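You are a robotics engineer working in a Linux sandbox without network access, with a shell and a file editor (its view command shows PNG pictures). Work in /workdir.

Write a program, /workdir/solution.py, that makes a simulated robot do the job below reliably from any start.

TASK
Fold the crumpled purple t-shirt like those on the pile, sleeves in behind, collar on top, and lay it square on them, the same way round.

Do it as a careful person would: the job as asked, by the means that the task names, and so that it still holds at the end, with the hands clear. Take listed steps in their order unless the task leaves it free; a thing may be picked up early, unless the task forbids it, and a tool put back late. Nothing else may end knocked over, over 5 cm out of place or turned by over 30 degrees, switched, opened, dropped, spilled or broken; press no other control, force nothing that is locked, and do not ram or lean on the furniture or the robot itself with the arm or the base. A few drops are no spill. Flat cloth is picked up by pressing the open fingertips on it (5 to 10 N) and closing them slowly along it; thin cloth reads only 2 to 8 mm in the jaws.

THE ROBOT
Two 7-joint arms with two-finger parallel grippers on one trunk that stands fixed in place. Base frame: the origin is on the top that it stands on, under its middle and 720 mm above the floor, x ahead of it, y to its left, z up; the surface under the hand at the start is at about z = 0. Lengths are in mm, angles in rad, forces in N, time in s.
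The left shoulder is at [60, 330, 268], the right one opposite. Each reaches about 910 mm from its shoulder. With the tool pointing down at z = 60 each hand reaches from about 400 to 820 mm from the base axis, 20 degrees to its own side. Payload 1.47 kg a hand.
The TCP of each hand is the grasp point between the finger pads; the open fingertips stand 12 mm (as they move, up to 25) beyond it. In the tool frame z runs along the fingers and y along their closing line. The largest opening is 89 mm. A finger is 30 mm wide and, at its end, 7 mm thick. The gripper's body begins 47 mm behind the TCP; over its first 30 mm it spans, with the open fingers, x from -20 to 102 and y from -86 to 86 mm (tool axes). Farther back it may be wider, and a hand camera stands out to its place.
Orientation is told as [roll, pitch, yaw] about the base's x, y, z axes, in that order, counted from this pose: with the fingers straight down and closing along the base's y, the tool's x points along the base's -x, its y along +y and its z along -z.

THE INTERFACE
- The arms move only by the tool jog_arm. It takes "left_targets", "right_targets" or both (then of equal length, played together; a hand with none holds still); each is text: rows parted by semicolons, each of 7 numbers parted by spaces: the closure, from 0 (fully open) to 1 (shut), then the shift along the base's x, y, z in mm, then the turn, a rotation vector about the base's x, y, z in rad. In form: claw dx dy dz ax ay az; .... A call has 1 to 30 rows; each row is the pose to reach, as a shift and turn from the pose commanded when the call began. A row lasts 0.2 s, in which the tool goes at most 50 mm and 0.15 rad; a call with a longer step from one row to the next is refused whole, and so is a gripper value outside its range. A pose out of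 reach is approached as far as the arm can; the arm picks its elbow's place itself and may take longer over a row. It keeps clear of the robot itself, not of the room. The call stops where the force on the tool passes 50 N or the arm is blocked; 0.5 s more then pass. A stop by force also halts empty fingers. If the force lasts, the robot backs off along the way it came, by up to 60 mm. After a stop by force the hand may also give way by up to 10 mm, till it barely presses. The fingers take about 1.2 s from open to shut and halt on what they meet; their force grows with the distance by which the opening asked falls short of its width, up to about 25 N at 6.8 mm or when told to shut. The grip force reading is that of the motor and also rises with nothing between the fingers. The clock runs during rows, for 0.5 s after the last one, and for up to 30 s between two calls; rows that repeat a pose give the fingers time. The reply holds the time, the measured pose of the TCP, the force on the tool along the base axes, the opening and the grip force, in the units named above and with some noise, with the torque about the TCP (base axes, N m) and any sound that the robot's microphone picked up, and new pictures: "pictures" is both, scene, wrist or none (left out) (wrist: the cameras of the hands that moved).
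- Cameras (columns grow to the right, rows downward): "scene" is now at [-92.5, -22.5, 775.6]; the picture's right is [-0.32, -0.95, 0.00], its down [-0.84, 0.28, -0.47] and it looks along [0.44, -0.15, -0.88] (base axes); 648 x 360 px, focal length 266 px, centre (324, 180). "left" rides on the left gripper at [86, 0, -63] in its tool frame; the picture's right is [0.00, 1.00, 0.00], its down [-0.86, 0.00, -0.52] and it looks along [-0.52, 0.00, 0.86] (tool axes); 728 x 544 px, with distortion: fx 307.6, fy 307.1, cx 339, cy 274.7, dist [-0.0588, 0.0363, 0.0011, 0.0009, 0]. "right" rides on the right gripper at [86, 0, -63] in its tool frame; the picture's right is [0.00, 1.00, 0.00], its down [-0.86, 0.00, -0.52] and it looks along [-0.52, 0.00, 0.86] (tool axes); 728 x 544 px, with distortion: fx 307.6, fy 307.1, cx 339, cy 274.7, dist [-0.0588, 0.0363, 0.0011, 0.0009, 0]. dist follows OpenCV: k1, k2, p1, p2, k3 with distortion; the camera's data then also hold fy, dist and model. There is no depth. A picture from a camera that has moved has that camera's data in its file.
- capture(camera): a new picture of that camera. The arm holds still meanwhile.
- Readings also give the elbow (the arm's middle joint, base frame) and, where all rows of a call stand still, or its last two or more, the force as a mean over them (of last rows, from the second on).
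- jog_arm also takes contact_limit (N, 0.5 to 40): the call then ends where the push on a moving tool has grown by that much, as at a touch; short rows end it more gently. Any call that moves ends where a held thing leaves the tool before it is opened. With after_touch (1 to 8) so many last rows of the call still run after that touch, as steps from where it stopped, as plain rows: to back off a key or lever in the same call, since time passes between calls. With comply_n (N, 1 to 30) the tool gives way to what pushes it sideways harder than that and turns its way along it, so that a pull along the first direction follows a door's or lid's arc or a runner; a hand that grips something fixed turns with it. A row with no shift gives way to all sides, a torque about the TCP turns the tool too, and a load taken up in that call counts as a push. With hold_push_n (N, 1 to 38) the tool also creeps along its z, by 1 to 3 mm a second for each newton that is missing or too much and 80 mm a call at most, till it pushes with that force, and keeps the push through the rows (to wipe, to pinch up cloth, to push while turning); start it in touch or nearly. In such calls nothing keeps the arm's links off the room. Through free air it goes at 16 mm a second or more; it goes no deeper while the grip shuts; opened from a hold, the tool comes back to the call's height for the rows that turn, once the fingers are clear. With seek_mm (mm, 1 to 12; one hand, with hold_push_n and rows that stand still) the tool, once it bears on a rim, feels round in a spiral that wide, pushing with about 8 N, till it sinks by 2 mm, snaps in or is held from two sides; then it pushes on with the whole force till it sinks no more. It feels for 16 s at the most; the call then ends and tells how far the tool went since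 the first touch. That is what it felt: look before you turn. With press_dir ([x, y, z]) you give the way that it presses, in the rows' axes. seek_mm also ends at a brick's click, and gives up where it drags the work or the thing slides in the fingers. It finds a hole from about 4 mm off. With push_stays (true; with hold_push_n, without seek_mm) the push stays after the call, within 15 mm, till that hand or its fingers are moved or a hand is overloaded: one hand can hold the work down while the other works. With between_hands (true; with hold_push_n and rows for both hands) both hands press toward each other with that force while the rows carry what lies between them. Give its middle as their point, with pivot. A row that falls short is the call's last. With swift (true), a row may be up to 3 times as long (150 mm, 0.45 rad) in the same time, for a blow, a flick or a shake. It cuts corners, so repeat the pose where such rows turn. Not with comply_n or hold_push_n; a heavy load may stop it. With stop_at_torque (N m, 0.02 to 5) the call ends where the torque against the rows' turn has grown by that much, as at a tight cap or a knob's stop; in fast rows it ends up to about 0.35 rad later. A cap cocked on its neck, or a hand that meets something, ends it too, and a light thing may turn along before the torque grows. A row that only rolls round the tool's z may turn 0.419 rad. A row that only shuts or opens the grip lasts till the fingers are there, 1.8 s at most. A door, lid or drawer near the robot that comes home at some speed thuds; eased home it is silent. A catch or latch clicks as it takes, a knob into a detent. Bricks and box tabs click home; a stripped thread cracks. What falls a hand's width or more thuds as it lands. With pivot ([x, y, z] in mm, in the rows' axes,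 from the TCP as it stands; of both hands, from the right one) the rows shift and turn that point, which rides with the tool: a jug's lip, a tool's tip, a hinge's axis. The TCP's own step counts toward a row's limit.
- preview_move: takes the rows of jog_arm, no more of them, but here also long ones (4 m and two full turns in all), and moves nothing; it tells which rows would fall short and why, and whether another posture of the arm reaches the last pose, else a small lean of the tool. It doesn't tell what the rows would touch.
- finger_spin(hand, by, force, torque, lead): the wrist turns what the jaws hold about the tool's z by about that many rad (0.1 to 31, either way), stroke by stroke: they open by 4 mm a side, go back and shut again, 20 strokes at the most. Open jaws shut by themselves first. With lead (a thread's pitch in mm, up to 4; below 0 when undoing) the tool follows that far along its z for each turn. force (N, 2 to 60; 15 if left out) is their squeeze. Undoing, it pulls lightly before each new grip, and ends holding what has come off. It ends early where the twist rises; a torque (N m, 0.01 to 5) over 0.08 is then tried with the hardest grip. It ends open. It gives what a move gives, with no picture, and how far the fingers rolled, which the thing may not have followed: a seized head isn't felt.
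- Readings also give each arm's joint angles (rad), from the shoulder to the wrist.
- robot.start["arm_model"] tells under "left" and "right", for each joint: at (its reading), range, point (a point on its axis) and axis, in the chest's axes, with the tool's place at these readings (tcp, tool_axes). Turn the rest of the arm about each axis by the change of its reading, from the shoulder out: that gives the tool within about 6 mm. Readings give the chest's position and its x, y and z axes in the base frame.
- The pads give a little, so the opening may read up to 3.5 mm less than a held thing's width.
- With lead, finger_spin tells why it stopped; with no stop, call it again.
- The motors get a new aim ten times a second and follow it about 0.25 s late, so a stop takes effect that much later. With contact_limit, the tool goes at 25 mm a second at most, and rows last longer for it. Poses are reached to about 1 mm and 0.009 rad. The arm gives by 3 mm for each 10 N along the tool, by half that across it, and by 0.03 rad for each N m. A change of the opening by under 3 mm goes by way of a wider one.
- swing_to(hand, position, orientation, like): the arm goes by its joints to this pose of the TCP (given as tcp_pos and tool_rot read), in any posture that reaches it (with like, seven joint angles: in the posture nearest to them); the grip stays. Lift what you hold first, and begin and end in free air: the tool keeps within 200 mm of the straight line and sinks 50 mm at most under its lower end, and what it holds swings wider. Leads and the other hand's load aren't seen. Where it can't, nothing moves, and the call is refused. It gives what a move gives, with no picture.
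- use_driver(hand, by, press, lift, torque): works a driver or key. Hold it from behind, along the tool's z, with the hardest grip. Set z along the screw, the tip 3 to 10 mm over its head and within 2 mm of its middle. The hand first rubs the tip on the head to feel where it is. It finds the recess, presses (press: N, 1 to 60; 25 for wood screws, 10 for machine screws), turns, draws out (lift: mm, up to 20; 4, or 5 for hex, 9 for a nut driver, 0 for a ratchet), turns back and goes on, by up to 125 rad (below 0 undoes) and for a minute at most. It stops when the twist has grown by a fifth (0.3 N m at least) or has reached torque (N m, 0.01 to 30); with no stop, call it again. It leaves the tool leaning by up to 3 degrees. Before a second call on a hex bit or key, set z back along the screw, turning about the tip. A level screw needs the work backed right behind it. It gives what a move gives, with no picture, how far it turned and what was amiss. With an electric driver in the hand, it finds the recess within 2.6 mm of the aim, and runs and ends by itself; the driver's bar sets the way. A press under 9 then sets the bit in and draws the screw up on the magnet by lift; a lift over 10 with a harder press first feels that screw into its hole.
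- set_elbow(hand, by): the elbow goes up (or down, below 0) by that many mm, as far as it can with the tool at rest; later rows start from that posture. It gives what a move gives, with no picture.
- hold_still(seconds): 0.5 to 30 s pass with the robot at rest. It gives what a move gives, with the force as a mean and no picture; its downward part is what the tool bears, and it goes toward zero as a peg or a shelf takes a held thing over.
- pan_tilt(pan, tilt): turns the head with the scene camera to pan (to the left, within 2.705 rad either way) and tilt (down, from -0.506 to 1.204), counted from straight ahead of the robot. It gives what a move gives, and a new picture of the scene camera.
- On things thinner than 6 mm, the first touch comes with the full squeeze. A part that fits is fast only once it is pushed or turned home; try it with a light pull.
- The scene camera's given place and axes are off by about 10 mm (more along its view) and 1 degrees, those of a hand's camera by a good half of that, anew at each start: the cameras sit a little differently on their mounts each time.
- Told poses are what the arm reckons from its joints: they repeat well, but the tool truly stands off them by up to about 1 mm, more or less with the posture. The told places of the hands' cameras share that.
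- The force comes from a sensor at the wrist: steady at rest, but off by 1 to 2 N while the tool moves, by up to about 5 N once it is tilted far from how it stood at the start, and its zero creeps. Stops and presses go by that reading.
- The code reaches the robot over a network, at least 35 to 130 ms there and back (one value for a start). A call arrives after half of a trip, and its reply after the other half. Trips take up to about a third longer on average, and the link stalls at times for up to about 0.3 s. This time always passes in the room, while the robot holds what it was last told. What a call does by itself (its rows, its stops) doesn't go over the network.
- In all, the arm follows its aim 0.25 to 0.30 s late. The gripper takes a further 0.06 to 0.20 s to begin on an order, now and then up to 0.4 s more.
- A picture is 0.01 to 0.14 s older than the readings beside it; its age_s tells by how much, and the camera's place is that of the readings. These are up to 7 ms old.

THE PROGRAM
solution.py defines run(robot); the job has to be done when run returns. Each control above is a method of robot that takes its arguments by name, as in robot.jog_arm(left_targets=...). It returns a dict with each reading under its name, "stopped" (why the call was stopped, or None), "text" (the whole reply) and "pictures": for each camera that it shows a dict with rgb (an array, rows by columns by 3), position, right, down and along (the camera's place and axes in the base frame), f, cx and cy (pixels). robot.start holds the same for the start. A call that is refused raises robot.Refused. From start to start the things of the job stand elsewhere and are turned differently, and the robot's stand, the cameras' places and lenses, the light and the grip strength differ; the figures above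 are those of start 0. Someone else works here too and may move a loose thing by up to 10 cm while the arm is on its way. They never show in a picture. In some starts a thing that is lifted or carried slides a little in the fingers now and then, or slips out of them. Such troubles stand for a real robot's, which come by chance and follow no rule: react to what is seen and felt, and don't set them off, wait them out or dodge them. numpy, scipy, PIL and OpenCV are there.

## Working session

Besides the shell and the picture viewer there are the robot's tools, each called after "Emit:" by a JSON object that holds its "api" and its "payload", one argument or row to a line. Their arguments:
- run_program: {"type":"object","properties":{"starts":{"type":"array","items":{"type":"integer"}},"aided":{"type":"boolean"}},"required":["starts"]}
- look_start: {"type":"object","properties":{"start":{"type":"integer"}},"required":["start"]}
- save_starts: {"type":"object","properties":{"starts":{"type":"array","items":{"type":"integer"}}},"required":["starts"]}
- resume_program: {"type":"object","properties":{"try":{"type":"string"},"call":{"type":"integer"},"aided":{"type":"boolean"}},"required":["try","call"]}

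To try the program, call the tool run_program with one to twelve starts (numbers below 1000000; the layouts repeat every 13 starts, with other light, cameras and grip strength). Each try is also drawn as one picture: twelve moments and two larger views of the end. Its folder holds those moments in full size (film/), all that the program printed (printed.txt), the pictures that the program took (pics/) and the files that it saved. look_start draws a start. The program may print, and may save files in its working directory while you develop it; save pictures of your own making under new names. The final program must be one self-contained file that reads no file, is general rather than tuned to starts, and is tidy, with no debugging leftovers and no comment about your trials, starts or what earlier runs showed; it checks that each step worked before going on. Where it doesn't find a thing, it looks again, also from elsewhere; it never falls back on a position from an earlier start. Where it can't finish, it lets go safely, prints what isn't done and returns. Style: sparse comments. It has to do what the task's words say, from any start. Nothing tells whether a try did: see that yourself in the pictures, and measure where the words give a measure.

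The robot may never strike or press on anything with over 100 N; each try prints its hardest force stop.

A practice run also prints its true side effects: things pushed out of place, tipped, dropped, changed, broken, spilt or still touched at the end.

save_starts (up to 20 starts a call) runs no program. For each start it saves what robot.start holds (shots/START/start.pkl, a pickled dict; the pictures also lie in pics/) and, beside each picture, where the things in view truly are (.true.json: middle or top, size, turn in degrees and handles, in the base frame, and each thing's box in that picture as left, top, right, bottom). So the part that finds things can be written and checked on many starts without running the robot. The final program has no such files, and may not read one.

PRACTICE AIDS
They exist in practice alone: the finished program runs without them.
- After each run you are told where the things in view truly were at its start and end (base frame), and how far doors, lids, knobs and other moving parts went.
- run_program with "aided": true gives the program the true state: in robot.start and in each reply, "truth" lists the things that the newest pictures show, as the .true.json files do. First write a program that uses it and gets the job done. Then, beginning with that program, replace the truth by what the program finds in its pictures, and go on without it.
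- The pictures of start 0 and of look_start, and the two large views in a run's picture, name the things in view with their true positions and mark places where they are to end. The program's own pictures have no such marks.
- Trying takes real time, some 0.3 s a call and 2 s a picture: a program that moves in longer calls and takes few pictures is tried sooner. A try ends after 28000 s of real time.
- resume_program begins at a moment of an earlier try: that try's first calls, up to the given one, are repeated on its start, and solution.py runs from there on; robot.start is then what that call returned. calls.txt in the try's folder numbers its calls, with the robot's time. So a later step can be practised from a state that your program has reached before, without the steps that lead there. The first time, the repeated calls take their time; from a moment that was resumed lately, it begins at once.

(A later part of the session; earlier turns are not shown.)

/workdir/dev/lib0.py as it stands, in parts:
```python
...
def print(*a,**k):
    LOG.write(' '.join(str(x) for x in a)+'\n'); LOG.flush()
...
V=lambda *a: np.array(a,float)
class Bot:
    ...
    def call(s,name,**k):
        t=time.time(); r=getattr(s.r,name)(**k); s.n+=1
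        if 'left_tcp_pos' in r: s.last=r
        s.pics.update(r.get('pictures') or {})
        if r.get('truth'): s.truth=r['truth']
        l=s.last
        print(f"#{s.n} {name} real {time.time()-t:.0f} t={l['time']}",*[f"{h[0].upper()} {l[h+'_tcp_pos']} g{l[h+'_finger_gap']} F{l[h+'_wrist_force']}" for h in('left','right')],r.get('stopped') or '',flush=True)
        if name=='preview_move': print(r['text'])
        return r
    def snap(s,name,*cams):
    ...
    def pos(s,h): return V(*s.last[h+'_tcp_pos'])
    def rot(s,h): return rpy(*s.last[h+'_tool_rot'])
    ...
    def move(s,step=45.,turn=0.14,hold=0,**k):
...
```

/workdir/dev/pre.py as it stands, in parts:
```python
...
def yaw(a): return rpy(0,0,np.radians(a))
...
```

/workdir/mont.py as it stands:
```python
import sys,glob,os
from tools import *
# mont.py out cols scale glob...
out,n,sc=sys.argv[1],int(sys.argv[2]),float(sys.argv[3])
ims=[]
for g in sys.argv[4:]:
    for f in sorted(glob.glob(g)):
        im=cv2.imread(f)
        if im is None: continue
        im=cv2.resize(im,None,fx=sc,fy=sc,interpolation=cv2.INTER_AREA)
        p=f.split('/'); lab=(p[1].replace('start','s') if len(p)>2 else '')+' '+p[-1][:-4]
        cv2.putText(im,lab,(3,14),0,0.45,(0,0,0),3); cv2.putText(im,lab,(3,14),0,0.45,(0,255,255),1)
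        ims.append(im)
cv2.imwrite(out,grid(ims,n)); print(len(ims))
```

Emit:
{"api": "run_program", "payload": {
  "starts": [12,25,38,51,64,77,90,103,116,129],
  "aided": true
}}

```text
start 12: the program ran to its end; ended at 62 s after 23 calls; force stops 0; side effects: none; picture: runs/005_start12/film.png
truly, at the start (base frame, mm): purple t-shirt middle [249.0, -276.0, 24.0], its own corners (two of the hem, then the upper outer ends) [[307.0, -238.0, 1.0], [285.0, -251.0, 2.0], [200.0, -247.0, 1.0], [362.0, -344.0, 1.0]], the middle of its top edge [227.0, -339.0, 2.0], 21% lying open; folded purple t-shirt middle [555.0, -299.0, 31.0], turned 91.0 degrees; folded purple t-shirt middle [558.0, -303.0, 10.0], turned 89.0 degrees
truly, at the end (base frame, mm): purple t-shirt middle [468.0, 156.0, 6.0], its own corners (two of the hem, then the upper outer ends) [[438.0, 225.0, 2.0], [580.0, 432.0, 2.0], [230.0, 268.0, 11.0], [585.0, -111.0, 8.0]], the middle of its top edge [329.0, 7.0, 2.0], 77% lying open; folded purple t-shirt middle [555.0, -299.0, 31.0], turned 91.0 degrees; folded purple t-shirt middle [558.0, -303.0, 10.0], turned 89.0 degrees

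start 25: the program ran to its end; ended at 60 s after 23 calls; force stops 0; side effects: none; picture: runs/005_start25/film.png
truly, at the start (base frame, mm): purple t-shirt middle [249.0, -276.0, 24.0], its own corners (two of the hem, then the upper outer ends) [[307.0, -238.0, 1.0], [285.0, -251.0, 2.0], [200.0, -247.0, 1.0], [362.0, -344.0, 1.0]], the middle of its top edge [227.0, -339.0, 2.0], 21% lying open; folded purple t-shirt middle [555.0, -299.0, 31.0], turned 91.0 degrees; folded purple t-shirt middle [558.0, -303.0, 10.0], turned 89.0 degrees
truly, at the end (base frame, mm): purple t-shirt middle [476.0, 160.0, 6.0], its own corners (two of the hem, then the upper outer ends) [[427.0, 219.0, 2.0], [540.0, 367.0, 36.0], [248.0, 284.0, 13.0], [588.0, -110.0, 9.0]], the middle of its top edge [336.0, 19.0, 2.0], 72% lying open; folded purple t-shirt middle [555.0, -299.0, 31.0], turned 91.0 degrees; folded purple t-shirt middle [558.0, -303.0, 10.0], turned 89.0 degrees

start 38: the program ran to its end; ended at 56 s after 21 calls; force stops 0; side effects: none; picture: runs/005_start38/film.png
truly, at the start (base frame, mm): purple t-shirt middle [249.0, -276.0, 24.0], its own corners (two of the hem, then the upper outer ends) [[307.0, -238.0, 1.0], [285.0, -251.0, 2.0], [200.0, -247.0, 1.0], [362.0, -344.0, 1.0]], the middle of its top edge [227.0, -339.0, 2.0], 21% lying open; folded purple t-shirt middle [555.0, -299.0, 31.0], turned 91.0 degrees; folded purple t-shirt middle [558.0, -303.0, 10.0], turned 89.0 degrees
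truly, at the end (base frame, mm): purple t-shirt middle [484.0, 173.0, 6.0], its own corners (two of the hem, then the upper outer ends) [[422.0, 219.0, 2.0], [560.0, 434.0, 4.0], [256.0, 290.0, 10.0], [596.0, -105.0, 4.0]], the middle of its top edge [347.0, 28.0, 2.0], 72% lying open; folded purple t-shirt middle [555.0, -299.0, 31.0], turned 91.0 degrees; folded purple t-shirt middle [558.0, -303.0, 10.0], turned 89.0 degrees

start 51: the program ran to its end; ended at 61 s after 23 calls; force stops 0; side effects: none; picture: runs/005_start51/film.png
truly, at the start (base frame, mm): purple t-shirt middle [249.0, -276.0, 24.0], its own corners (two of the hem, then the upper outer ends) [[307.0, -238.0, 1.0], [285.0, -251.0, 2.0], [200.0, -247.0, 1.0], [362.0, -344.0, 1.0]], the middle of its top edge [227.0, -339.0, 2.0], 21% lying open; folded purple t-shirt middle [555.0, -299.0, 31.0], turned 91.0 degrees; folded purple t-shirt middle [558.0, -303.0, 10.0], turned 89.0 degrees
truly, at the end (base frame, mm): purple t-shirt middle [478.0, 153.0, 6.0], its own corners (two of the hem, then the upper outer ends) [[452.0, 226.0, 3.0], [557.0, 387.0, 44.0], [247.0, 280.0, 10.0], [586.0, -124.0, 5.0]], the middle of its top edge [337.0, 14.0, 2.0], 73% lying open; folded purple t-shirt middle [555.0, -299.0, 31.0], turned 91.0 degrees; folded purple t-shirt middle [558.0, -303.0, 10.0], turned 89.0 degrees

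start 64: the program ran to its end; ended at 69 s after 23 calls; force stops 0; side effects: none; picture: runs/005_start64/film.png
truly, at the start (base frame, mm): purple t-shirt middle [249.0, -276.0, 24.0], its own corners (two of the hem, then the upper outer ends) [[307.0, -238.0, 1.0], [285.0, -251.0, 2.0], [200.0, -247.0, 1.0], [362.0, -344.0, 1.0]], the middle of its top edge [227.0, -339.0, 2.0], 21% lying open; folded purple t-shirt middle [555.0, -299.0, 31.0], turned 91.0 degrees; folded purple t-shirt middle [558.0, -303.0, 10.0], turned 89.0 degrees
truly, at the end (base frame, mm): purple t-shirt middle [466.0, 155.0, 6.0], its own corners (two of the hem, then the upper outer ends) [[387.0, 210.0, 2.0], [591.0, 426.0, 2.0], [245.0, 278.0, 12.0], [586.0, -120.0, 7.0]], the middle of its top edge [335.0, 13.0, 2.0], 70% lying open

start 77: the program ran to its end; ended at 73 s after 22 calls; force stops 0; side effects: none; picture: runs/005_start77/film.png
truly, at the start (base frame, mm): purple t-shirt middle [249.0, -276.0, 24.0], its own corners (two of the hem, then the upper outer ends) [[307.0, -238.0, 1.0], [285.0, -251.0, 2.0], [200.0, -247.0, 1.0], [362.0, -344.0, 1.0]], the middle of its top edge [227.0, -339.0, 2.0], 21% lying open; folded purple t-shirt middle [555.0, -299.0, 31.0], turned 91.0 degrees; folded purple t-shirt middle [558.0, -303.0, 10.0], turned 89.0 degrees
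truly, at the end (base frame, mm): purple t-shirt middle [330.0, 171.0, 13.0], its own corners (two of the hem, then the upper outer ends) [[178.0, 10.0, 2.0], [201.0, 303.0, 1.0], [327.0, 326.0, 27.0], [437.0, -22.0, 13.0]], the middle of its top edge [355.0, 167.0, 27.0], 52% lying open; folded purple t-shirt middle [555.0, -299.0, 31.0], turned 91.0 degrees

start 90: the program ran to its end; ended at 80 s after 22 calls; force stops 0; side effects: none; picture: runs/005_start90/film.png
truly, at the start (base frame, mm): purple t-shirt middle [249.0, -276.0, 24.0], its own corners (two of the hem, then the upper outer ends) [[307.0, -238.0, 1.0], [285.0, -251.0, 2.0], [200.0, -247.0, 1.0], [362.0, -344.0, 1.0]], the middle of its top edge [227.0, -339.0, 2.0], 21% lying open; folded purple t-shirt middle [555.0, -299.0, 31.0], turned 91.0 degrees; folded purple t-shirt middle [558.0, -303.0, 10.0], turned 89.0 degrees
truly, at the end (base frame, mm): purple t-shirt middle [319.0, 166.0, 15.0], its own corners (two of the hem, then the upper outer ends) [[185.0, 7.0, 2.0], [185.0, 342.0, 2.0], [328.0, 400.0, 14.0], [346.0, -89.0, 16.0]], the middle of its top edge [303.0, 154.0, 10.0], 44% lying open; folded purple t-shirt middle [555.0, -299.0, 31.0], turned 91.0 degrees; folded purple t-shirt middle [558.0, -303.0, 10.0], turned 89.0 degrees

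start 103: the program ran to its end; ended at 58 s after 21 calls; force stops 0; side effects: none; picture: runs/005_start103/film.png
truly, at the start (base frame, mm): purple t-shirt middle [249.0, -276.0, 24.0], its own corners (two of the hem, then the upper outer ends) [[307.0, -238.0, 1.0], [285.0, -251.0, 2.0], [200.0, -247.0, 1.0], [362.0, -344.0, 1.0]], the middle of its top edge [227.0, -339.0, 2.0], 21% lying open; folded purple t-shirt middle [555.0, -299.0, 31.0], turned 91.0 degrees; folded purple t-shirt middle [558.0, -303.0, 10.0], turned 89.0 degrees
truly, at the end (base frame, mm): purple t-shirt middle [478.0, 160.0, 5.0], its own corners (two of the hem, then the upper outer ends) [[455.0, 232.0, 2.0], [593.0, 423.0, 2.0], [239.0, 275.0, 11.0], [591.0, -113.0, 1.0]], the middle of its top edge [338.0, 11.0, 2.0], 76% lying open; folded purple t-shirt middle [555.0, -299.0, 31.0], turned 91.0 degrees

start 116: the program ran to its end; ended at 71 s after 23 calls; force stops 0; side effects: none; picture: runs/005_start116/film.png
truly, at the start (base frame, mm): purple t-shirt middle [249.0, -276.0, 24.0], its own corners (two of the hem, then the upper outer ends) [[307.0, -238.0, 1.0], [285.0, -251.0, 2.0], [200.0, -247.0, 1.0], [362.0, -344.0, 1.0]], the middle of its top edge [227.0, -339.0, 2.0], 21% lying open; folded purple t-shirt middle [555.0, -299.0, 31.0], turned 91.0 degrees; folded purple t-shirt middle [558.0, -303.0, 10.0], turned 89.0 degrees
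truly, at the end (base frame, mm): purple t-shirt middle [481.0, 165.0, 5.0], its own corners (two of the hem, then the upper outer ends) [[423.0, 220.0, 2.0], [620.0, 437.0, 9.0], [258.0, 293.0, 13.0], [594.0, -102.0, 6.0]], the middle of its top edge [339.0, 26.0, 2.0], 73% lying open; folded purple t-shirt middle [555.0, -299.0, 31.0], turned 91.0 degrees; folded purple t-shirt middle [558.0, -303.0, 10.0], turned 89.0 degrees

start 129: the program ran to its end; ended at 56 s after 21 calls; force stops 0; side effects: none; picture: runs/005_start129/film.png
truly, at the start (base frame, mm): purple t-shirt middle [249.0, -276.0, 24.0], its own corners (two of the hem, then the upper outer ends) [[307.0, -238.0, 1.0], [285.0, -251.0, 2.0], [200.0, -247.0, 1.0], [362.0, -344.0, 1.0]], the middle of its top edge [227.0, -339.0, 2.0], 21% lying open; folded purple t-shirt middle [555.0, -299.0, 31.0], turned 91.0 degrees; folded purple t-shirt middle [558.0, -303.0, 10.0], turned 89.0 degrees
truly, at the end (base frame, mm): purple t-shirt middle [480.0, 161.0, 5.0], its own corners (two of the hem, then the upper outer ends) [[443.0, 222.0, 2.0], [592.0, 447.0, 7.0], [248.0, 281.0, 13.0], [590.0, -106.0, 6.0]], the middle of its top edge [336.0, 16.0, 2.0], 77% lying open
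```

```bash
cd /workdir; grep -v truth runs/005_start12/log.txt | cut -c1-260 | tail -16; for s in 25 38 51 64 77 103; do grep -E "^#1[5-8]" runs/005_start$s/log.txt | cut -c1-230 | head -3; echo; done; python3 mont.py v/a.png 3 0.9 runs/005_start{12,25,38,77}/{b_pinch_left,b_pinch_right}.png runs/005_start{77,90}/{c_hang,d_laid}_scene.png
```

```text
#11 pan_tilt real 2 t=44.8 L [450.7, 398.8, 250.1] g43.9 F[0.1, -0.3, -0.1] R [449.5, -200.4, 248.3] g44.4 F[0.0, 0.0, 0.2] 
frame [317.5  -2.6] [[ 0.6 -0.8]
 [-0.8 -0.6]] -1.0
P [array([273.2,  94.5]), array([404.7, -64.1])] 39.65348258696639
#12 jog_arm real 2 t=46.7 L [437.7, 379.1, 228.8] g43.9 F[-0.1, 0.0, 0.1] R [432.2, -164.6, 231.4] g44.4 F[0.1, -0.2, 0.1] 
#13 jog_arm real 1 t=47.5 L [432.8, 366.9, 226.1] g43.9 F[0.1, -0.4, 0.0] R [432.9, -165.4, 230.6] g44.4 F[0.2, -0.4, 0.5] 
#14 jog_arm real 3 t=50.7 L [334.3, 198.9, 135.5] g43.9 F[0.5, -0.2, 0.1] R [416.8, -108.3, 145.9] g44.4 F[0.1, 0.0, 0.3] 
#15 jog_arm real 2 t=52.9 L [334.2, 198.9, 130.8] g0.0 F[0.1, 0.1, 0.0] R [417.0, -108.1, 140.2] g0.0 F[0.2, -0.2, 0.3] 
#16 capture real 1 t=52.9 L [334.2, 198.9, 130.8] g0.0 F[0.1, 0.1, 0.0] R [417.0, -108.1, 140.2] g0.0 F[0.2, -0.2, 0.3] 
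#17 capture real 1 t=52.9 L [334.2, 198.9, 130.8] g0.0 F[0.1, 0.1, 0.0] R [417.0, -108.1, 140.2] g0.0 F[0.2, -0.2, 0.3] 
#18 jog_arm real 1 t=53.8 L [318.8, 172.7, 135.5] g0.0 F[0.1, -0.3, 0.3] R [416.7, -106.9, 140.4] g0.0 F[0.4, -0.1, 0.5] 
#19 pan_tilt real 2 t=55.1 L [318.7, 172.7, 135.4] g0.0 F[0.2, 0.0, 0.0] R [416.7, -107.3, 140.4] g0.0 F[0.5, 0.0, 0.6] 
#20 jog_arm real 2 t=55.9 L [308.6, 179.0, 162.0] g0.0 F[0.2, -0.1, 0.0] R [416.8, -107.2, 140.4] g0.0 F[0.4, -0.1, 0.5] 
#21 jog_arm real 1 t=56.7 L [333.4, 179.1, 137.8] g0.0 F[0.5, 0.2, -0.3] R [440.3, -106.6, 115.7] g0.0 F[0.0, -0.1, 0.3] 
#22 jog_arm real 2 t=60.2 L [431.9, 370.6, 257.8] g52.9 F[0.0, -0.2, -0.1] R [482.1, -172.5, 263.4] g53.6 F[0.1, 0.1, 0.2] 
#23 pan_tilt real 2 t=61.5 L [432.4, 370.1, 258.6] g52.9 F[0.2, 0.1, 0.0] R [481.8, -172.2, 263.2] g53.6 F[0.1, 0.1, 0.2] 
#15 jog_arm real 2 t=50.5 L [345.0, 206.7, 126.1] g0.0 F[0.4, -0.4, -0.1] R [425.9, -91.0, 130.1] g0.0 F[-0.2, -0.4, -0.5] 
#16 capture real 1 t=50.5 L [345.0, 206.7, 126.1] g0.0 F[0.4, -0.4, -0.1] R [425.9, -91.0, 130.1] g0.0 F[-0.2, -0.4, -0.5] 
#17 capture real 1 t=50.5 L [345.0, 206.7, 126.1] g0.0 F[0.4, -0.4, -0.1] R [425.9, -91.0, 130.1] g0.0 F[-0.2, -0.4, -0.5] 

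#15 capture real 2 t=48.5 L [425.6, 357.9, 201.7] g0.0 F[0.1, -0.2, 0.2] R [424.3, -151.9, 215.8] g0.0 F[0.1, -0.1, -0.2] 
#16 capture real 1 t=48.5 L [425.6, 357.9, 201.7] g0.0 F[0.1, -0.2, 0.2] R [424.3, -151.9, 215.8] g0.0 F[0.1, -0.1, -0.2] 
#17 jog_arm real 4 t=49.7 L [408.3, 328.5, 195.8] g0.0 F[0.1, 0.0, 0.1] R [424.3, -151.7, 215.9] g0.0 F[0.0, 0.0, 0.2] 

#15 jog_arm real 3 t=51.7 L [344.2, 209.1, 128.5] g0.0 F[0.3, 0.1, 0.1] R [419.5, -104.6, 134.1] g0.0 F[0.2, -0.1, 0.1] 
#16 capture real 1 t=51.7 L [344.2, 209.1, 128.5] g0.0 F[0.3, 0.1, 0.1] R [419.5, -104.6, 134.1] g0.0 F[0.2, -0.1, 0.1] 
#17 capture real 1 t=51.7 L [344.2, 209.1, 128.5] g0.0 F[0.3, 0.1, 0.1] R [419.5, -104.6, 134.1] g0.0 F[0.2, -0.1, 0.1] 

#15 jog_arm real 3 t=55.1 L [341.2, 197.2, 121.3] g0.0 F[0.0, 0.0, 0.2] R [426.2, -91.8, 128.8] g0.0 F[0.3, -0.3, 0.1] 
#16 capture real 1 t=55.1 L [341.2, 197.2, 121.3] g0.0 F[0.0, 0.0, 0.2] R [426.2, -91.8, 128.8] g0.0 F[0.3, -0.3, 0.1] 
#17 capture real 1 t=55.1 L [341.2, 197.2, 121.3] g0.0 F[0.0, 0.0, 0.2] R [426.2, -91.8, 128.8] g0.0 F[0.3, -0.3, 0.1] 

#15 jog_arm real 46 t=59.1 L [270.1, 154.9, 26.7] g3.1 F[-0.3, 0.0, 7.4] R [454.4, -75.8, 27.1] g2.8 F[0.9, 1.2, 5.7] 
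#16 capture real 2 t=59.1 L [270.1, 154.9, 26.7] g3.1 F[-0.3, 0.0, 7.4] R [454.4, -75.8, 27.1] g2.8 F[0.9, 1.2, 5.7] 
#17 capture real 2 t=59.1 L [270.1, 154.9, 26.7] g3.1 F[-0.3, 0.0, 7.4] R [454.4, -75.8, 27.1] g2.8 F[0.9, 1.2, 5.7] 

#15 capture real 1 t=50.3 L [424.6, 359.0, 205.5] g0.0 F[-0.1, 0.3, 0.3] R [424.1, -151.7, 217.3] g0.0 F[0.1, 0.0, 0.3] 
#16 capture real 1 t=50.3 L [424.6, 359.0, 205.5] g0.0 F[-0.1, 0.3, 0.3] R [424.1, -151.7, 217.3] g0.0 F[0.1, 0.0, 0.3] 
#17 jog_arm real 1 t=51.3 L [405.8, 333.6, 198.6] g0.0 F[-0.2, 0.2, 0.0] R [424.0, -151.6, 217.2] g0.0 F[0.0, -0.3, 0.5] 

12
```

View /workdir/v/a.png

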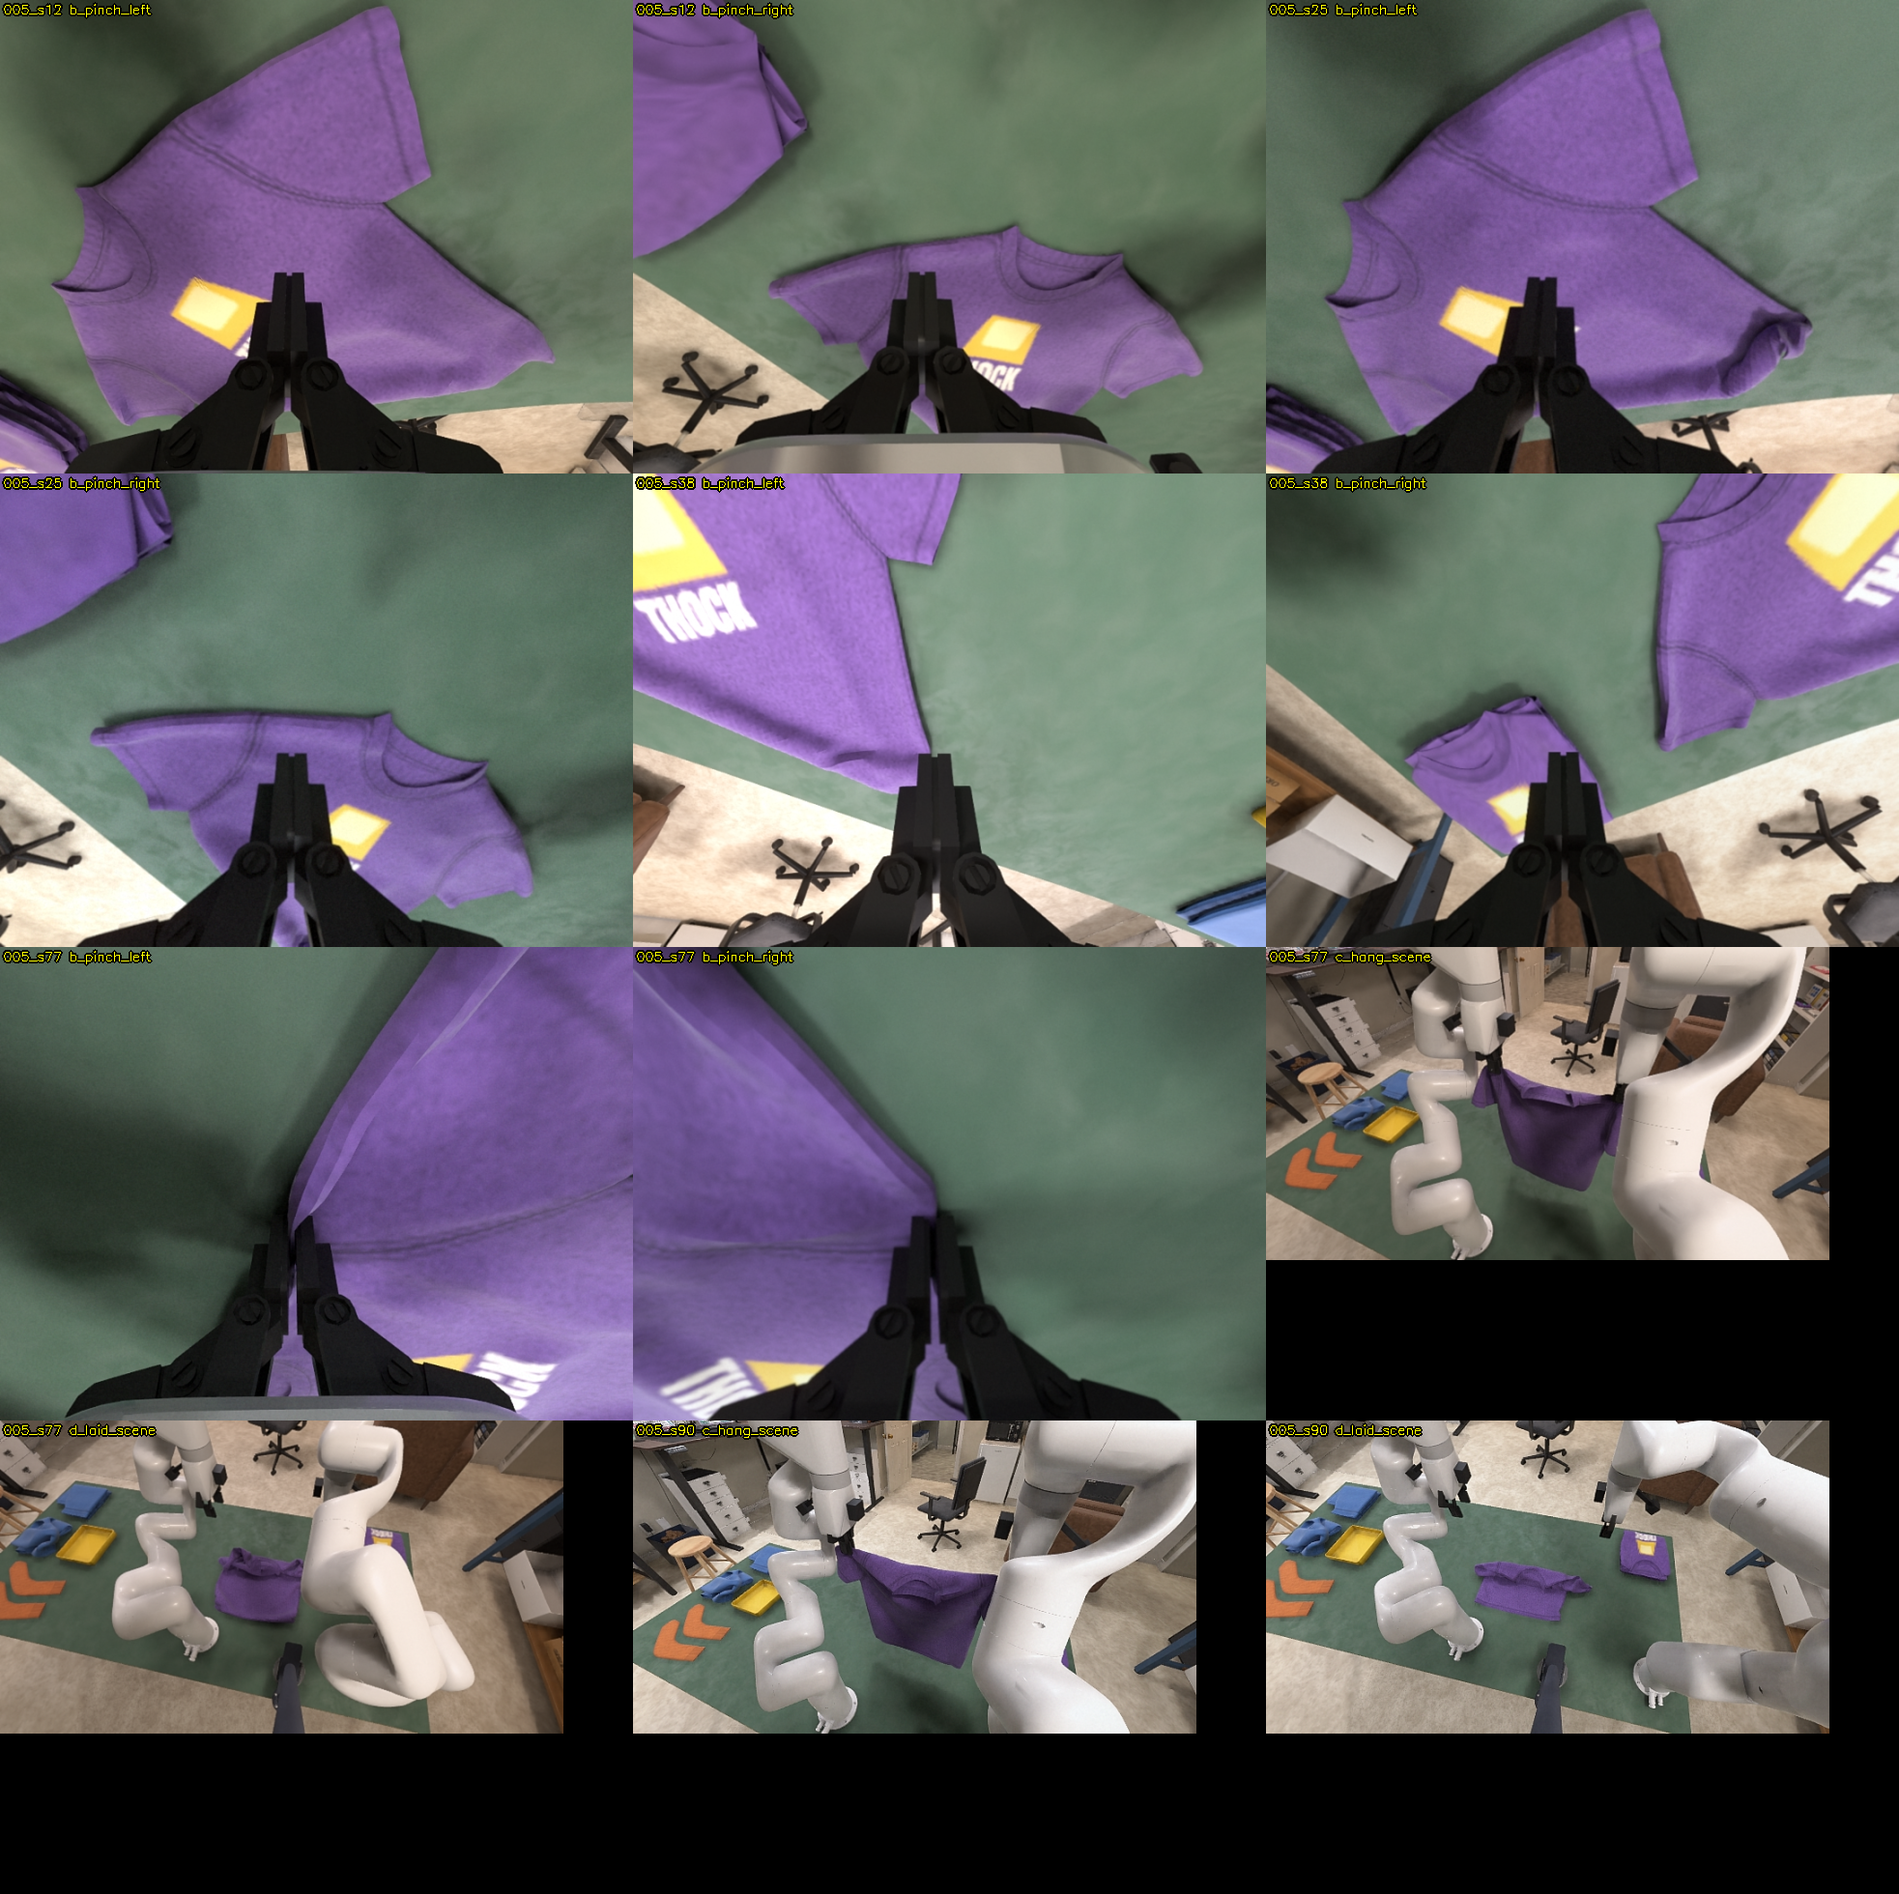

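```bash
cd /workdir; python3 - <<'E'
s=open('dev/lib0.py').read()
s=s.replace("        if name=='preview_move': print(r['text'])\n","""        extra=[x for x in r['text'].split('\\n') if not re.match(r'(time|left_|right_|chest|head pan|stopped in)',x)]
        if extra: print('   >>',' | '.join(extra))
        print('   q',l['left_joint angles'],l['right_joint angles'])
""")
open('dev/lib0.py','w').write(s)
E
cat > dev/e4.py <<'E'
def rowsto(b,h,wps):
    p0,r0=b.pos(h),b.rot(h)
    return ';'.join(' '.join(f'{v:.3f}' for v in [c,*(p-p0),*Rot.from_matrix(R@r0.T).as_rotvec()]) for p,R,c in wps)
def run(robot):
    k=int(os.getcwd().split('start')[-1])//13
    b=Bot(robot)
    print(list(robot.start.keys()))
    b.move(left=(V(350,250,250),yaw(0),.5),right=(V(350,-250,250),yaw(0),.5))
    if k==0:
        for a in range(0,331,45):
            b.move(left=(V(350,250,250),yaw(a),.5),right=(V(350,-250,250),yaw(-a),.5))
            for tilt in (0,0.3):
              for c in (0.5,1):
                TL=Rot.from_rotvec([-tilt,0,0]).as_matrix(); TR=TL.T
                ds=[250,200,160,140,120,110,100,90,80,70,60,50,40,30,20]
                r=robot.preview_move(left_targets=rowsto(b,'left',[(V(350,d,250),TL@yaw(a),c) for d in ds]),right_targets=rowsto(b,'right',[(V(350,-d,250),TR@yaw(-a),c) for d in ds]))
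                m=re.search(r'row (\d+)',r['text']); print('yaw',a,'tilt',tilt,c,'first bad half-dist',ds[int(m.group(1))-1] if m else None,r['text'][:260].replace('\n',' | ') if c==1 and tilt==0 else '')
    if k==1:
        rng=np.random.default_rng(0)
        b.move(right=(V(200,-600,400),yaw(-60)))
        a=0
        for i in range(60):
            p=V(rng.uniform(200,600),rng.uniform(-200,450),rng.uniform(120,450)); a=np.clip(a+rng.uniform(-150,150),30,270)
            r=b.move(left=(p,yaw(a)))
            if i<2: print(r['text'],{k:v for k,v in r.items() if k not in('text','truth')})
E
cat dev/lib0.py dev/pre.py dev/e4.py > solution.py
```

```text
(no output)
```

Emit:
{"api": "run_program", "payload": {
  "starts": [4,17]
}}

```text
start 4: the program ran to its end; ended at 16 s after 41 calls; force stops 0; side effects: none; picture: runs/006_start4/film.png
truly, at the start (base frame, mm): purple t-shirt middle [455.0, -39.0, 24.0], its own corners (two of the hem, then the upper outer ends) [[462.0, 30.0, 1.0], [459.0, 4.0, 2.0], [402.0, -58.0, 1.0], [580.0, 5.0, 1.0]], the middle of its top edge [490.0, -96.0, 2.0], 20% lying open; folded purple t-shirt middle [549.0, 256.0, 31.0], turned -179.0 degrees; folded purple t-shirt middle [552.0, 259.0, 10.0], turned 179.0 degrees
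truly, at the end (base frame, mm): purple t-shirt middle [455.0, -39.0, 24.0], its own corners (two of the hem, then the upper outer ends) [[462.0, 30.0, 1.0], [459.0, 4.0, 2.0], [402.0, -58.0, 1.0], [580.0, 5.0, 1.0]], the middle of its top edge [490.0, -96.0, 2.0], 20% lying open; folded purple t-shirt middle [549.0, 256.0, 31.0], turned -179.0 degrees; folded purple t-shirt middle [552.0, 259.0, 10.0], turned 179.0 degrees

start 17: the program ran to its end; ended at 173 s after 62 calls; force stops 0; side effects: none; picture: runs/006_start17/film.png
truly, at the start (base frame, mm): purple t-shirt middle [455.0, -39.0, 24.0], its own corners (two of the hem, then the upper outer ends) [[462.0, 30.0, 1.0], [459.0, 4.0, 2.0], [402.0, -58.0, 1.0], [580.0, 5.0, 1.0]], the middle of its top edge [490.0, -96.0, 2.0], 20% lying open; folded purple t-shirt middle [549.0, 256.0, 31.0], turned -179.0 degrees; folded purple t-shirt middle [552.0, 259.0, 10.0], turned 179.0 degrees
truly, at the end (base frame, mm): purple t-shirt middle [455.0, -39.0, 24.0], its own corners (two of the hem, then the upper outer ends) [[462.0, 30.0, 1.0], [459.0, 4.0, 2.0], [402.0, -58.0, 1.0], [580.0, 5.0, 1.0]], the middle of its top edge [490.0, -96.0, 2.0], 20% lying open; folded purple t-shirt middle [549.0, 256.0, 31.0], turned -179.0 degrees; folded purple t-shirt middle [552.0, 259.0, 10.0], turned 179.0 degrees
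```

```bash
cd /workdir; grep -v "^   q" runs/006_start4/log.txt | grep -v "^#" | cut -c1-330 | head -50; head -60 runs/006_start17/log.txt | cut -c1-600 | sed -n 5,34p; grep ">>" runs/006_start17/log.txt | cut -c1-300 | sort | uniq -c | sort -rn | head
```

```text
['stopped', 'text', 'time', 'left_tcp_pos', 'left_tool_rot', 'left_wrist_force', 'left_ft_torque', 'left_finger_gap', 'left_grip_force', 'left_joint angles', 'left_elbow', 'right_tcp_pos', 'right_tool_rot', 'right_wrist_force', 'right_ft_torque', 'right_finger_gap', 'right_grip_force', 'right_joint angles', 'right_elbow', 'chest
   >> left joints allow a turn about the tool's z of: [1.571, -6.283] | right joints allow a turn about the tool's z of: [6.283, -1.571]
   >> left joints allow a turn about the tool's z of: [1.571, -6.283] | right joints allow a turn about the tool's z of: [6.283, -1.571]
yaw 0 tilt 0 0.5 first bad half-dist None 
yaw 0 tilt 0 1 first bad half-dist None every row is in reach
yaw 0 tilt 0.3 0.5 first bad half-dist None 
yaw 0 tilt 0.3 1 first bad half-dist None 
   >> left joints allow a turn about the tool's z of: [2.269, -6.283] | right joints allow a turn about the tool's z of: [6.283, -2.269]
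yaw 45 tilt 0 0.5 first bad half-dist None 
yaw 45 tilt 0 1 first bad half-dist None every row is in reach
yaw 45 tilt 0.3 0.5 first bad half-dist None 
yaw 45 tilt 0.3 1 first bad half-dist None 
   >> left joints allow a turn about the tool's z of: [3.142, -5.76] | right joints allow a turn about the tool's z of: [5.76, -3.142]
yaw 90 tilt 0 0.5 first bad half-dist None 
yaw 90 tilt 0 1 first bad half-dist None every row is in reach
yaw 90 tilt 0.3 0.5 first bad half-dist None 
yaw 90 tilt 0.3 1 first bad half-dist None 
   >> left joints allow a turn about the tool's z of: [3.84, -4.887] | right joints allow a turn about the tool's z of: [4.887, -3.84]
yaw 135 tilt 0 0.5 first bad half-dist None 
yaw 135 tilt 0 1 first bad half-dist None every row is in reach
yaw 135 tilt 0.3 0.5 first bad half-dist None 
yaw 135 tilt 0.3 1 first bad half-dist None 
   >> left joints allow a turn about the tool's z of: [4.712, -4.189] | right joints allow a turn about the tool's z of: [4.189, -4.712]
yaw 180 tilt 0 0.5 first bad half-dist None 
yaw 180 tilt 0 1 first bad half-dist None every row is in reach
yaw 180 tilt 0.3 0.5 first bad half-dist None 
yaw 180 tilt 0.3 1 first bad half-dist None 
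   >> left joints allow a turn about the tool's z of: [5.411, -3.316] | right joints allow a turn about the tool's z of: [3.316, -5.411]
yaw 225 tilt 0 0.5 first bad half-dist None 
yaw 225 tilt 0 1 first bad half-dist None every row is in reach
yaw 225 tilt 0.3 0.5 first bad half-dist None 
yaw 225 tilt 0.3 1 first bad half-dist None 
   >> left joints allow a turn about the tool's z of: [6.283, -2.618] | right joints allow a turn about the tool's z of: [2.618, -6.283]
yaw 270 tilt 0 0.5 first bad half-dist None 
yaw 270 tilt 0 1 first bad half-dist None every row is in reach
yaw 270 tilt 0.3 0.5 first bad half-dist None 
yaw 270 tilt 0.3 1 first bad half-dist None 
   >> left joints allow a turn about the tool's z of: [6.283, -1.745] | right joints allow a turn about the tool's z of: [1.745, -6.283]
yaw 315 tilt 0 0.5 first bad half-dist None 
yaw 315 tilt 0 1 first bad half-dist None every row is in reach
yaw 315 tilt 0.3 0.5 first bad half-dist None 
yaw 315 tilt 0.3 1 first bad half-dist None 
#2 jog_arm real 1 t=4.8 L [350.1, 249.2, 249.6] g44.0 F[0.2, -0.4, -0.3] R [201.1, -599.8, 399.5] g44.8 F[0.0, 0.1, 0.1] 
   >> right joints allow a turn about the tool's z of: [6.283, -1.396]
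   q [0.592, -0.628, -0.264, 2.515, -0.164, 1.243, -2.712] [0.552, -1.126, -0.686, 1.967, -0.714, 2.07, -2.272]
#3 jog_arm real 1 t=7.9 L [455.5, -23.3, 134.8] g44.0 F[-0.2, 0.0, 0.1] R [201.1, -599.8, 399.5] g44.8 F[-0.1, 0.0, 0.0] 
   >> left joints allow a turn about the tool's z of: [1.222, -5.585]
   q [0.75, 0.3, -0.024, 1.937, 0.009, 0.901, -1.89] [0.552, -1.126, -0.686, 1.965, -0.712, 2.07, -2.272]
time: 7.9
left_tcp_pos: [455.5, -23.3, 134.8]
left_tool_rot: [-0.002, 0.0, 0.529]
left_wrist_force: [-0.2, 0.0, 0.1]
left_ft_torque: [-0.01, -0.04, 0.0]
left_finger_gap: 44.0
left_grip_force: 0.0
left_joint angles: [0.75, 0.3, -0.024, 1.937, 0.009, 0.901, -1.89]
left_elbow: [161.0, 238.0, 532.0]
right_tcp_pos: [201.1, -599.8, 399.5]
right_tool_rot: [-0.002, -0.002, -1.049]
right_wrist_force: [-0.1, 0.0, 0.0]
right_ft_torque: [0.01, -0.03, 0.0]
right_finger_gap: 44.8
right_grip_force: 0.1
right_joint angles: [0.552, -1.126, -0.686, 1.965, -0.712, 2.07, -2.272]
right_elbow: [-133.0, -487.9, 431.1]
left joints allow a turn about the tool's z of: [1.222, -5.585]
chest position: [-0.0, 0.0, 268.0]
chest axes: [[1.0, 0.0, 0.0], [0.0, 1.0, 0.0], [0.0, 0.0, 1.0]]
head pan, tilt: [-0.007, 0.951] {'stopped': None, 'time': 7.9, 'left_tcp_pos': [455.5, -23.3, 134.8], 'left_tool_rot': [-0.002, 0.0, 0.529], 'left_wrist_force': [-0.2, 0.0, 0.1], 'left_ft_torque': [-0.01, -0.04, 0.0], 'left_finger_gap': 44.0, 'left_grip_force': 0.0, 'left_joint angles': [0.75, 0.3, -0.024, 1.937, 0.009, 0.901, -1.89], 'left_elbow': [161.0, 238.0, 532.0], 'right_tcp_pos': [201.1, -599.8, 399.5], 'right_tool_rot': [-0.002, -0.002, -1.049], 'right_wrist_force': [-0.1, 0.0, 0.0], 'right_ft_torque': [0.01, -0.03, 0.0], 'right_finger_gap': 44.8, 'right_grip_force': 0.1, 'right_joint
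#4 jog_arm real 2 t=10.7 L [524.7, 393.7, 319.7] g44.0 F[0.4, 0.1, -0.3] R [201.1, -599.8, 399.5] g44.8 F[0.1, 0.2, 0.0] 
   >> left joints allow a turn about the tool's z of: [1.396, -4.538]
   q [0.283, -0.035, -0.412, 1.813, -0.01, 1.363, -1.55] [0.552, -1.126, -0.686, 1.967, -0.714, 2.07, -2.272]
      2    >> left joints allow a turn about the tool's z of: [5.061, -1.047]
      2    >> left joints allow a turn about the tool's z of: [1.396, -4.538]
      2    >> left joints allow a turn about the tool's z of: [1.047, -5.236]
      2    >> left joints allow a turn about the tool's z of: [0.524, -6.109]
      1    >> right joints allow a turn about the tool's z of: [6.283, -1.396]
      1    >> left joints allow a turn about the tool's z of: [6.283, -4.189]
      1    >> left joints allow a turn about the tool's z of: [6.283, -3.84]
      1    >> left joints allow a turn about the tool's z of: [6.283, -3.142]
      1    >> left joints allow a turn about the tool's z of: [6.283, -1.745]
      1    >> left joints allow a turn about the tool's z of: [6.283, -1.222]
```

```bash
cd /workdir; sed -i "s/|stopped in)',x)\]/|stopped in|(left|right) joints allow)',x)]/; s/(time|left_|right_|chest/(time|(left|right)_(tcp|tool|wrist|ft|finger|grip|joint|elbow|mean)|chest/" dev/lib0.py; cat > dev/e4.py <<'E'
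def rowsto(b,h,wps):
    p0,r0=b.pos(h),b.rot(h)
    return ';'.join(' '.join(f'{v:.3f}' for v in [c,*(p-p0),*Rot.from_matrix(R@r0.T).as_rotvec()]) for p,R,c in wps)
def run(robot):
    k=int(os.getcwd().split('start')[-1])//13
    b=Bot(robot)
    b.move(left=(V(350,250,250),yaw(0),.5),right=(V(350,-250,250),yaw(0),.5))
    tilt=[0,0.3,0,0][k]
    TL=Rot.from_rotvec([-tilt,0,0]).as_matrix(); TR=TL.T
    for a in range(0,331,45):
        b.move(left=(V(350,250,250),TL@yaw(a),.5),right=(V(350,-250,250),TR@yaw(-a),.5))
        if k<2:
            b.move(left=(V(350,170,250),),right=(V(350,-170,250),))
            r=b.move(left=(V(350,30,250),),right=(V(350,-30,250),),step=10)
        elif k==2:
            b.move(left=(V(500,100,250),),right=(V(170,-150,250),))
            b.move(left=(V(550,0,250),),right=(V(200,0,250),))
            r=b.move(left=(V(280,0,250),),step=10)
            b.move(left=(V(500,150,250),),right=(V(200,-150,250),))
        print('RES',a,b.pos('left'),b.pos('right'),r['stopped'],len(r['text'].split('\n')))
        if a==0: print(r['text'])
E
cat dev/lib0.py dev/pre.py dev/e4.py > solution.py; grep -E "^#|>>" runs/006_start17/log.txt | grep -v allow | awk '{print $5,$7,$8,$9}' | head -0;  grep "   q" runs/006_start17/log.txt | cut -d']' -f1 | sed -n 10,40p
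```

```text
   q [0.37, -0.18, -0.105, 1.892, -0.019, 1.421, 0.354
   q [0.614, -1.018, -0.182, 2.588, -0.155, 1.564, -0.386
   q [0.918, -0.602, -0.665, 1.843, -0.368, 1.782, -1.382
   q [1.274, 0.031, -0.571, 1.754, 0.019, 1.36, -1.803
   q [0.728, -0.805, -0.784, 2.616, -0.569, 1.216, -1.513
   q [0.88, -1.141, -0.335, 2.304, -0.339, 1.939, -2.0
   q [0.852, 1.07, -0.309, 0.412, 0.276, 1.669, -1.897
   q [0.885, -0.66, -0.757, 2.559, -0.478, 1.145, -2.161
   q [1.271, 0.213, -0.367, 2.025, 0.099, 0.93, -1.344
   q [0.744, -0.696, -0.37, 2.726, -0.26, 1.094, 0.696
   q [0.88, 0.234, 0.159, 1.468, -0.033, 1.447, 2.608
   q [0.534, -0.661, -0.628, 2.335, -0.374, 1.381, 1.267
   q [0.696, -0.297, -0.789, 1.649, -0.213, 1.702, 0.874
   q [0.813, 0.042, -0.382, 1.799, 0.014, 1.309, 1.997
   q [0.754, -0.628, -0.4, 2.182, -0.23, 1.548, 1.997
   q [0.719, -0.894, -0.178, 2.135, -0.147, 1.883, 2.138
   q [0.696, -1.052, -0.26, 2.08, -0.253, 2.086, 2.007
   q [0.742, -1.045, -0.473, 2.096, -0.452, 2.0, 1.861
   q [0.955, 0.117, -0.112, 1.452, 0.01, 1.576, 2.414
   q [0.909, -0.62, -0.229, 2.466, -0.133, 1.279, 2.337
   q [1.508, -1.374, -0.421, 2.489, -0.452, 1.969, 0.328
   q [0.932, 0.852, -0.286, 0.377, 0.227, 1.927, -0.016
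   q [0.925, 0.855, -0.274, 0.372, 0.222, 1.929, -0.038
   q [1.033, -0.288, -0.232, 1.717, -0.066, 1.709, -1.492
   q [1.124, -0.072, -0.126, 1.587, -0.005, 1.623, -1.618
   q [1.173, -0.298, -0.093, 2.101, -0.028, 1.339, -1.25
   q [0.855, 0.105, -0.531, 1.97, 0.056, 1.084, -2.313
   q [0.747, 0.098, -0.538, 1.34, 0.056, 1.71, -2.395
   q [0.942, -0.309, -0.45, 1.824, -0.134, 1.599, -2.114
   q [0.332, -0.482, -0.545, 2.726, -0.319, 0.859, -0.876
   q [0.532, -0.473, -0.586, 2.747, -0.353, 0.829, -1.396
```

Emit:
{"api": "run_program", "payload": {
  "starts": [4,17,30],
  "aided": true
}}

```text
start 4: the program ran to its end; ended at 48 s after 25 calls; force stops 3, the hardest at 69 N; side effects: none; picture: runs/007_start4/film.png
truly, at the start (base frame, mm): purple t-shirt middle [455.0, -39.0, 24.0], its own corners (two of the hem, then the upper outer ends) [[462.0, 30.0, 1.0], [459.0, 4.0, 2.0], [402.0, -58.0, 1.0], [580.0, 5.0, 1.0]], the middle of its top edge [490.0, -96.0, 2.0], 20% lying open; folded purple t-shirt middle [549.0, 256.0, 31.0], turned -179.0 degrees; folded purple t-shirt middle [552.0, 259.0, 10.0], turned 179.0 degrees
truly, at the end (base frame, mm): purple t-shirt middle [455.0, -39.0, 24.0], its own corners (two of the hem, then the upper outer ends) [[462.0, 30.0, 1.0], [459.0, 4.0, 2.0], [402.0, -58.0, 1.0], [580.0, 5.0, 1.0]], the middle of its top edge [490.0, -96.0, 2.0], 20% lying open; folded purple t-shirt middle [549.0, 256.0, 31.0], turned -179.0 degrees; folded purple t-shirt middle [552.0, 259.0, 10.0], turned 179.0 degrees

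start 17: the program ran to its end; ended at 56 s after 25 calls; force stops 3, the hardest at 62 N; side effects: none; picture: runs/007_start17/film.png
truly, at the start (base frame, mm): purple t-shirt middle [455.0, -39.0, 24.0], its own corners (two of the hem, then the upper outer ends) [[462.0, 30.0, 1.0], [459.0, 4.0, 2.0], [402.0, -58.0, 1.0], [580.0, 5.0, 1.0]], the middle of its top edge [490.0, -96.0, 2.0], 20% lying open; folded purple t-shirt middle [549.0, 256.0, 31.0], turned -179.0 degrees; folded purple t-shirt middle [552.0, 259.0, 10.0], turned 179.0 degrees
truly, at the end (base frame, mm): purple t-shirt middle [455.0, -39.0, 24.0], its own corners (two of the hem, then the upper outer ends) [[462.0, 30.0, 1.0], [459.0, 4.0, 2.0], [402.0, -58.0, 1.0], [580.0, 5.0, 1.0]], the middle of its top edge [490.0, -96.0, 2.0], 20% lying open; folded purple t-shirt middle [549.0, 256.0, 31.0], turned -179.0 degrees; folded purple t-shirt middle [552.0, 259.0, 10.0], turned 179.0 degrees

start 30: the program ran to its end; ended at 115 s after 41 calls; force stops 4, the hardest at 57 N; side effects: none; picture: runs/007_start30/film.png
truly, at the start (base frame, mm): purple t-shirt middle [455.0, -39.0, 24.0], its own corners (two of the hem, then the upper outer ends) [[462.0, 30.0, 1.0], [459.0, 4.0, 2.0], [402.0, -58.0, 1.0], [580.0, 5.0, 1.0]], the middle of its top edge [490.0, -96.0, 2.0], 20% lying open; folded purple t-shirt middle [549.0, 256.0, 31.0], turned -179.0 degrees; folded purple t-shirt middle [552.0, 259.0, 10.0], turned 179.0 degrees
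truly, at the end (base frame, mm): purple t-shirt middle [455.0, -39.0, 24.0], its own corners (two of the hem, then the upper outer ends) [[462.0, 30.0, 1.0], [459.0, 4.0, 2.0], [402.0, -58.0, 1.0], [580.0, 5.0, 1.0]], the middle of its top edge [490.0, -96.0, 2.0], 20% lying open; folded purple t-shirt middle [549.0, 256.0, 31.0], turned -179.0 degrees; folded purple t-shirt middle [552.0, 259.0, 10.0], turned 179.0 degrees
```

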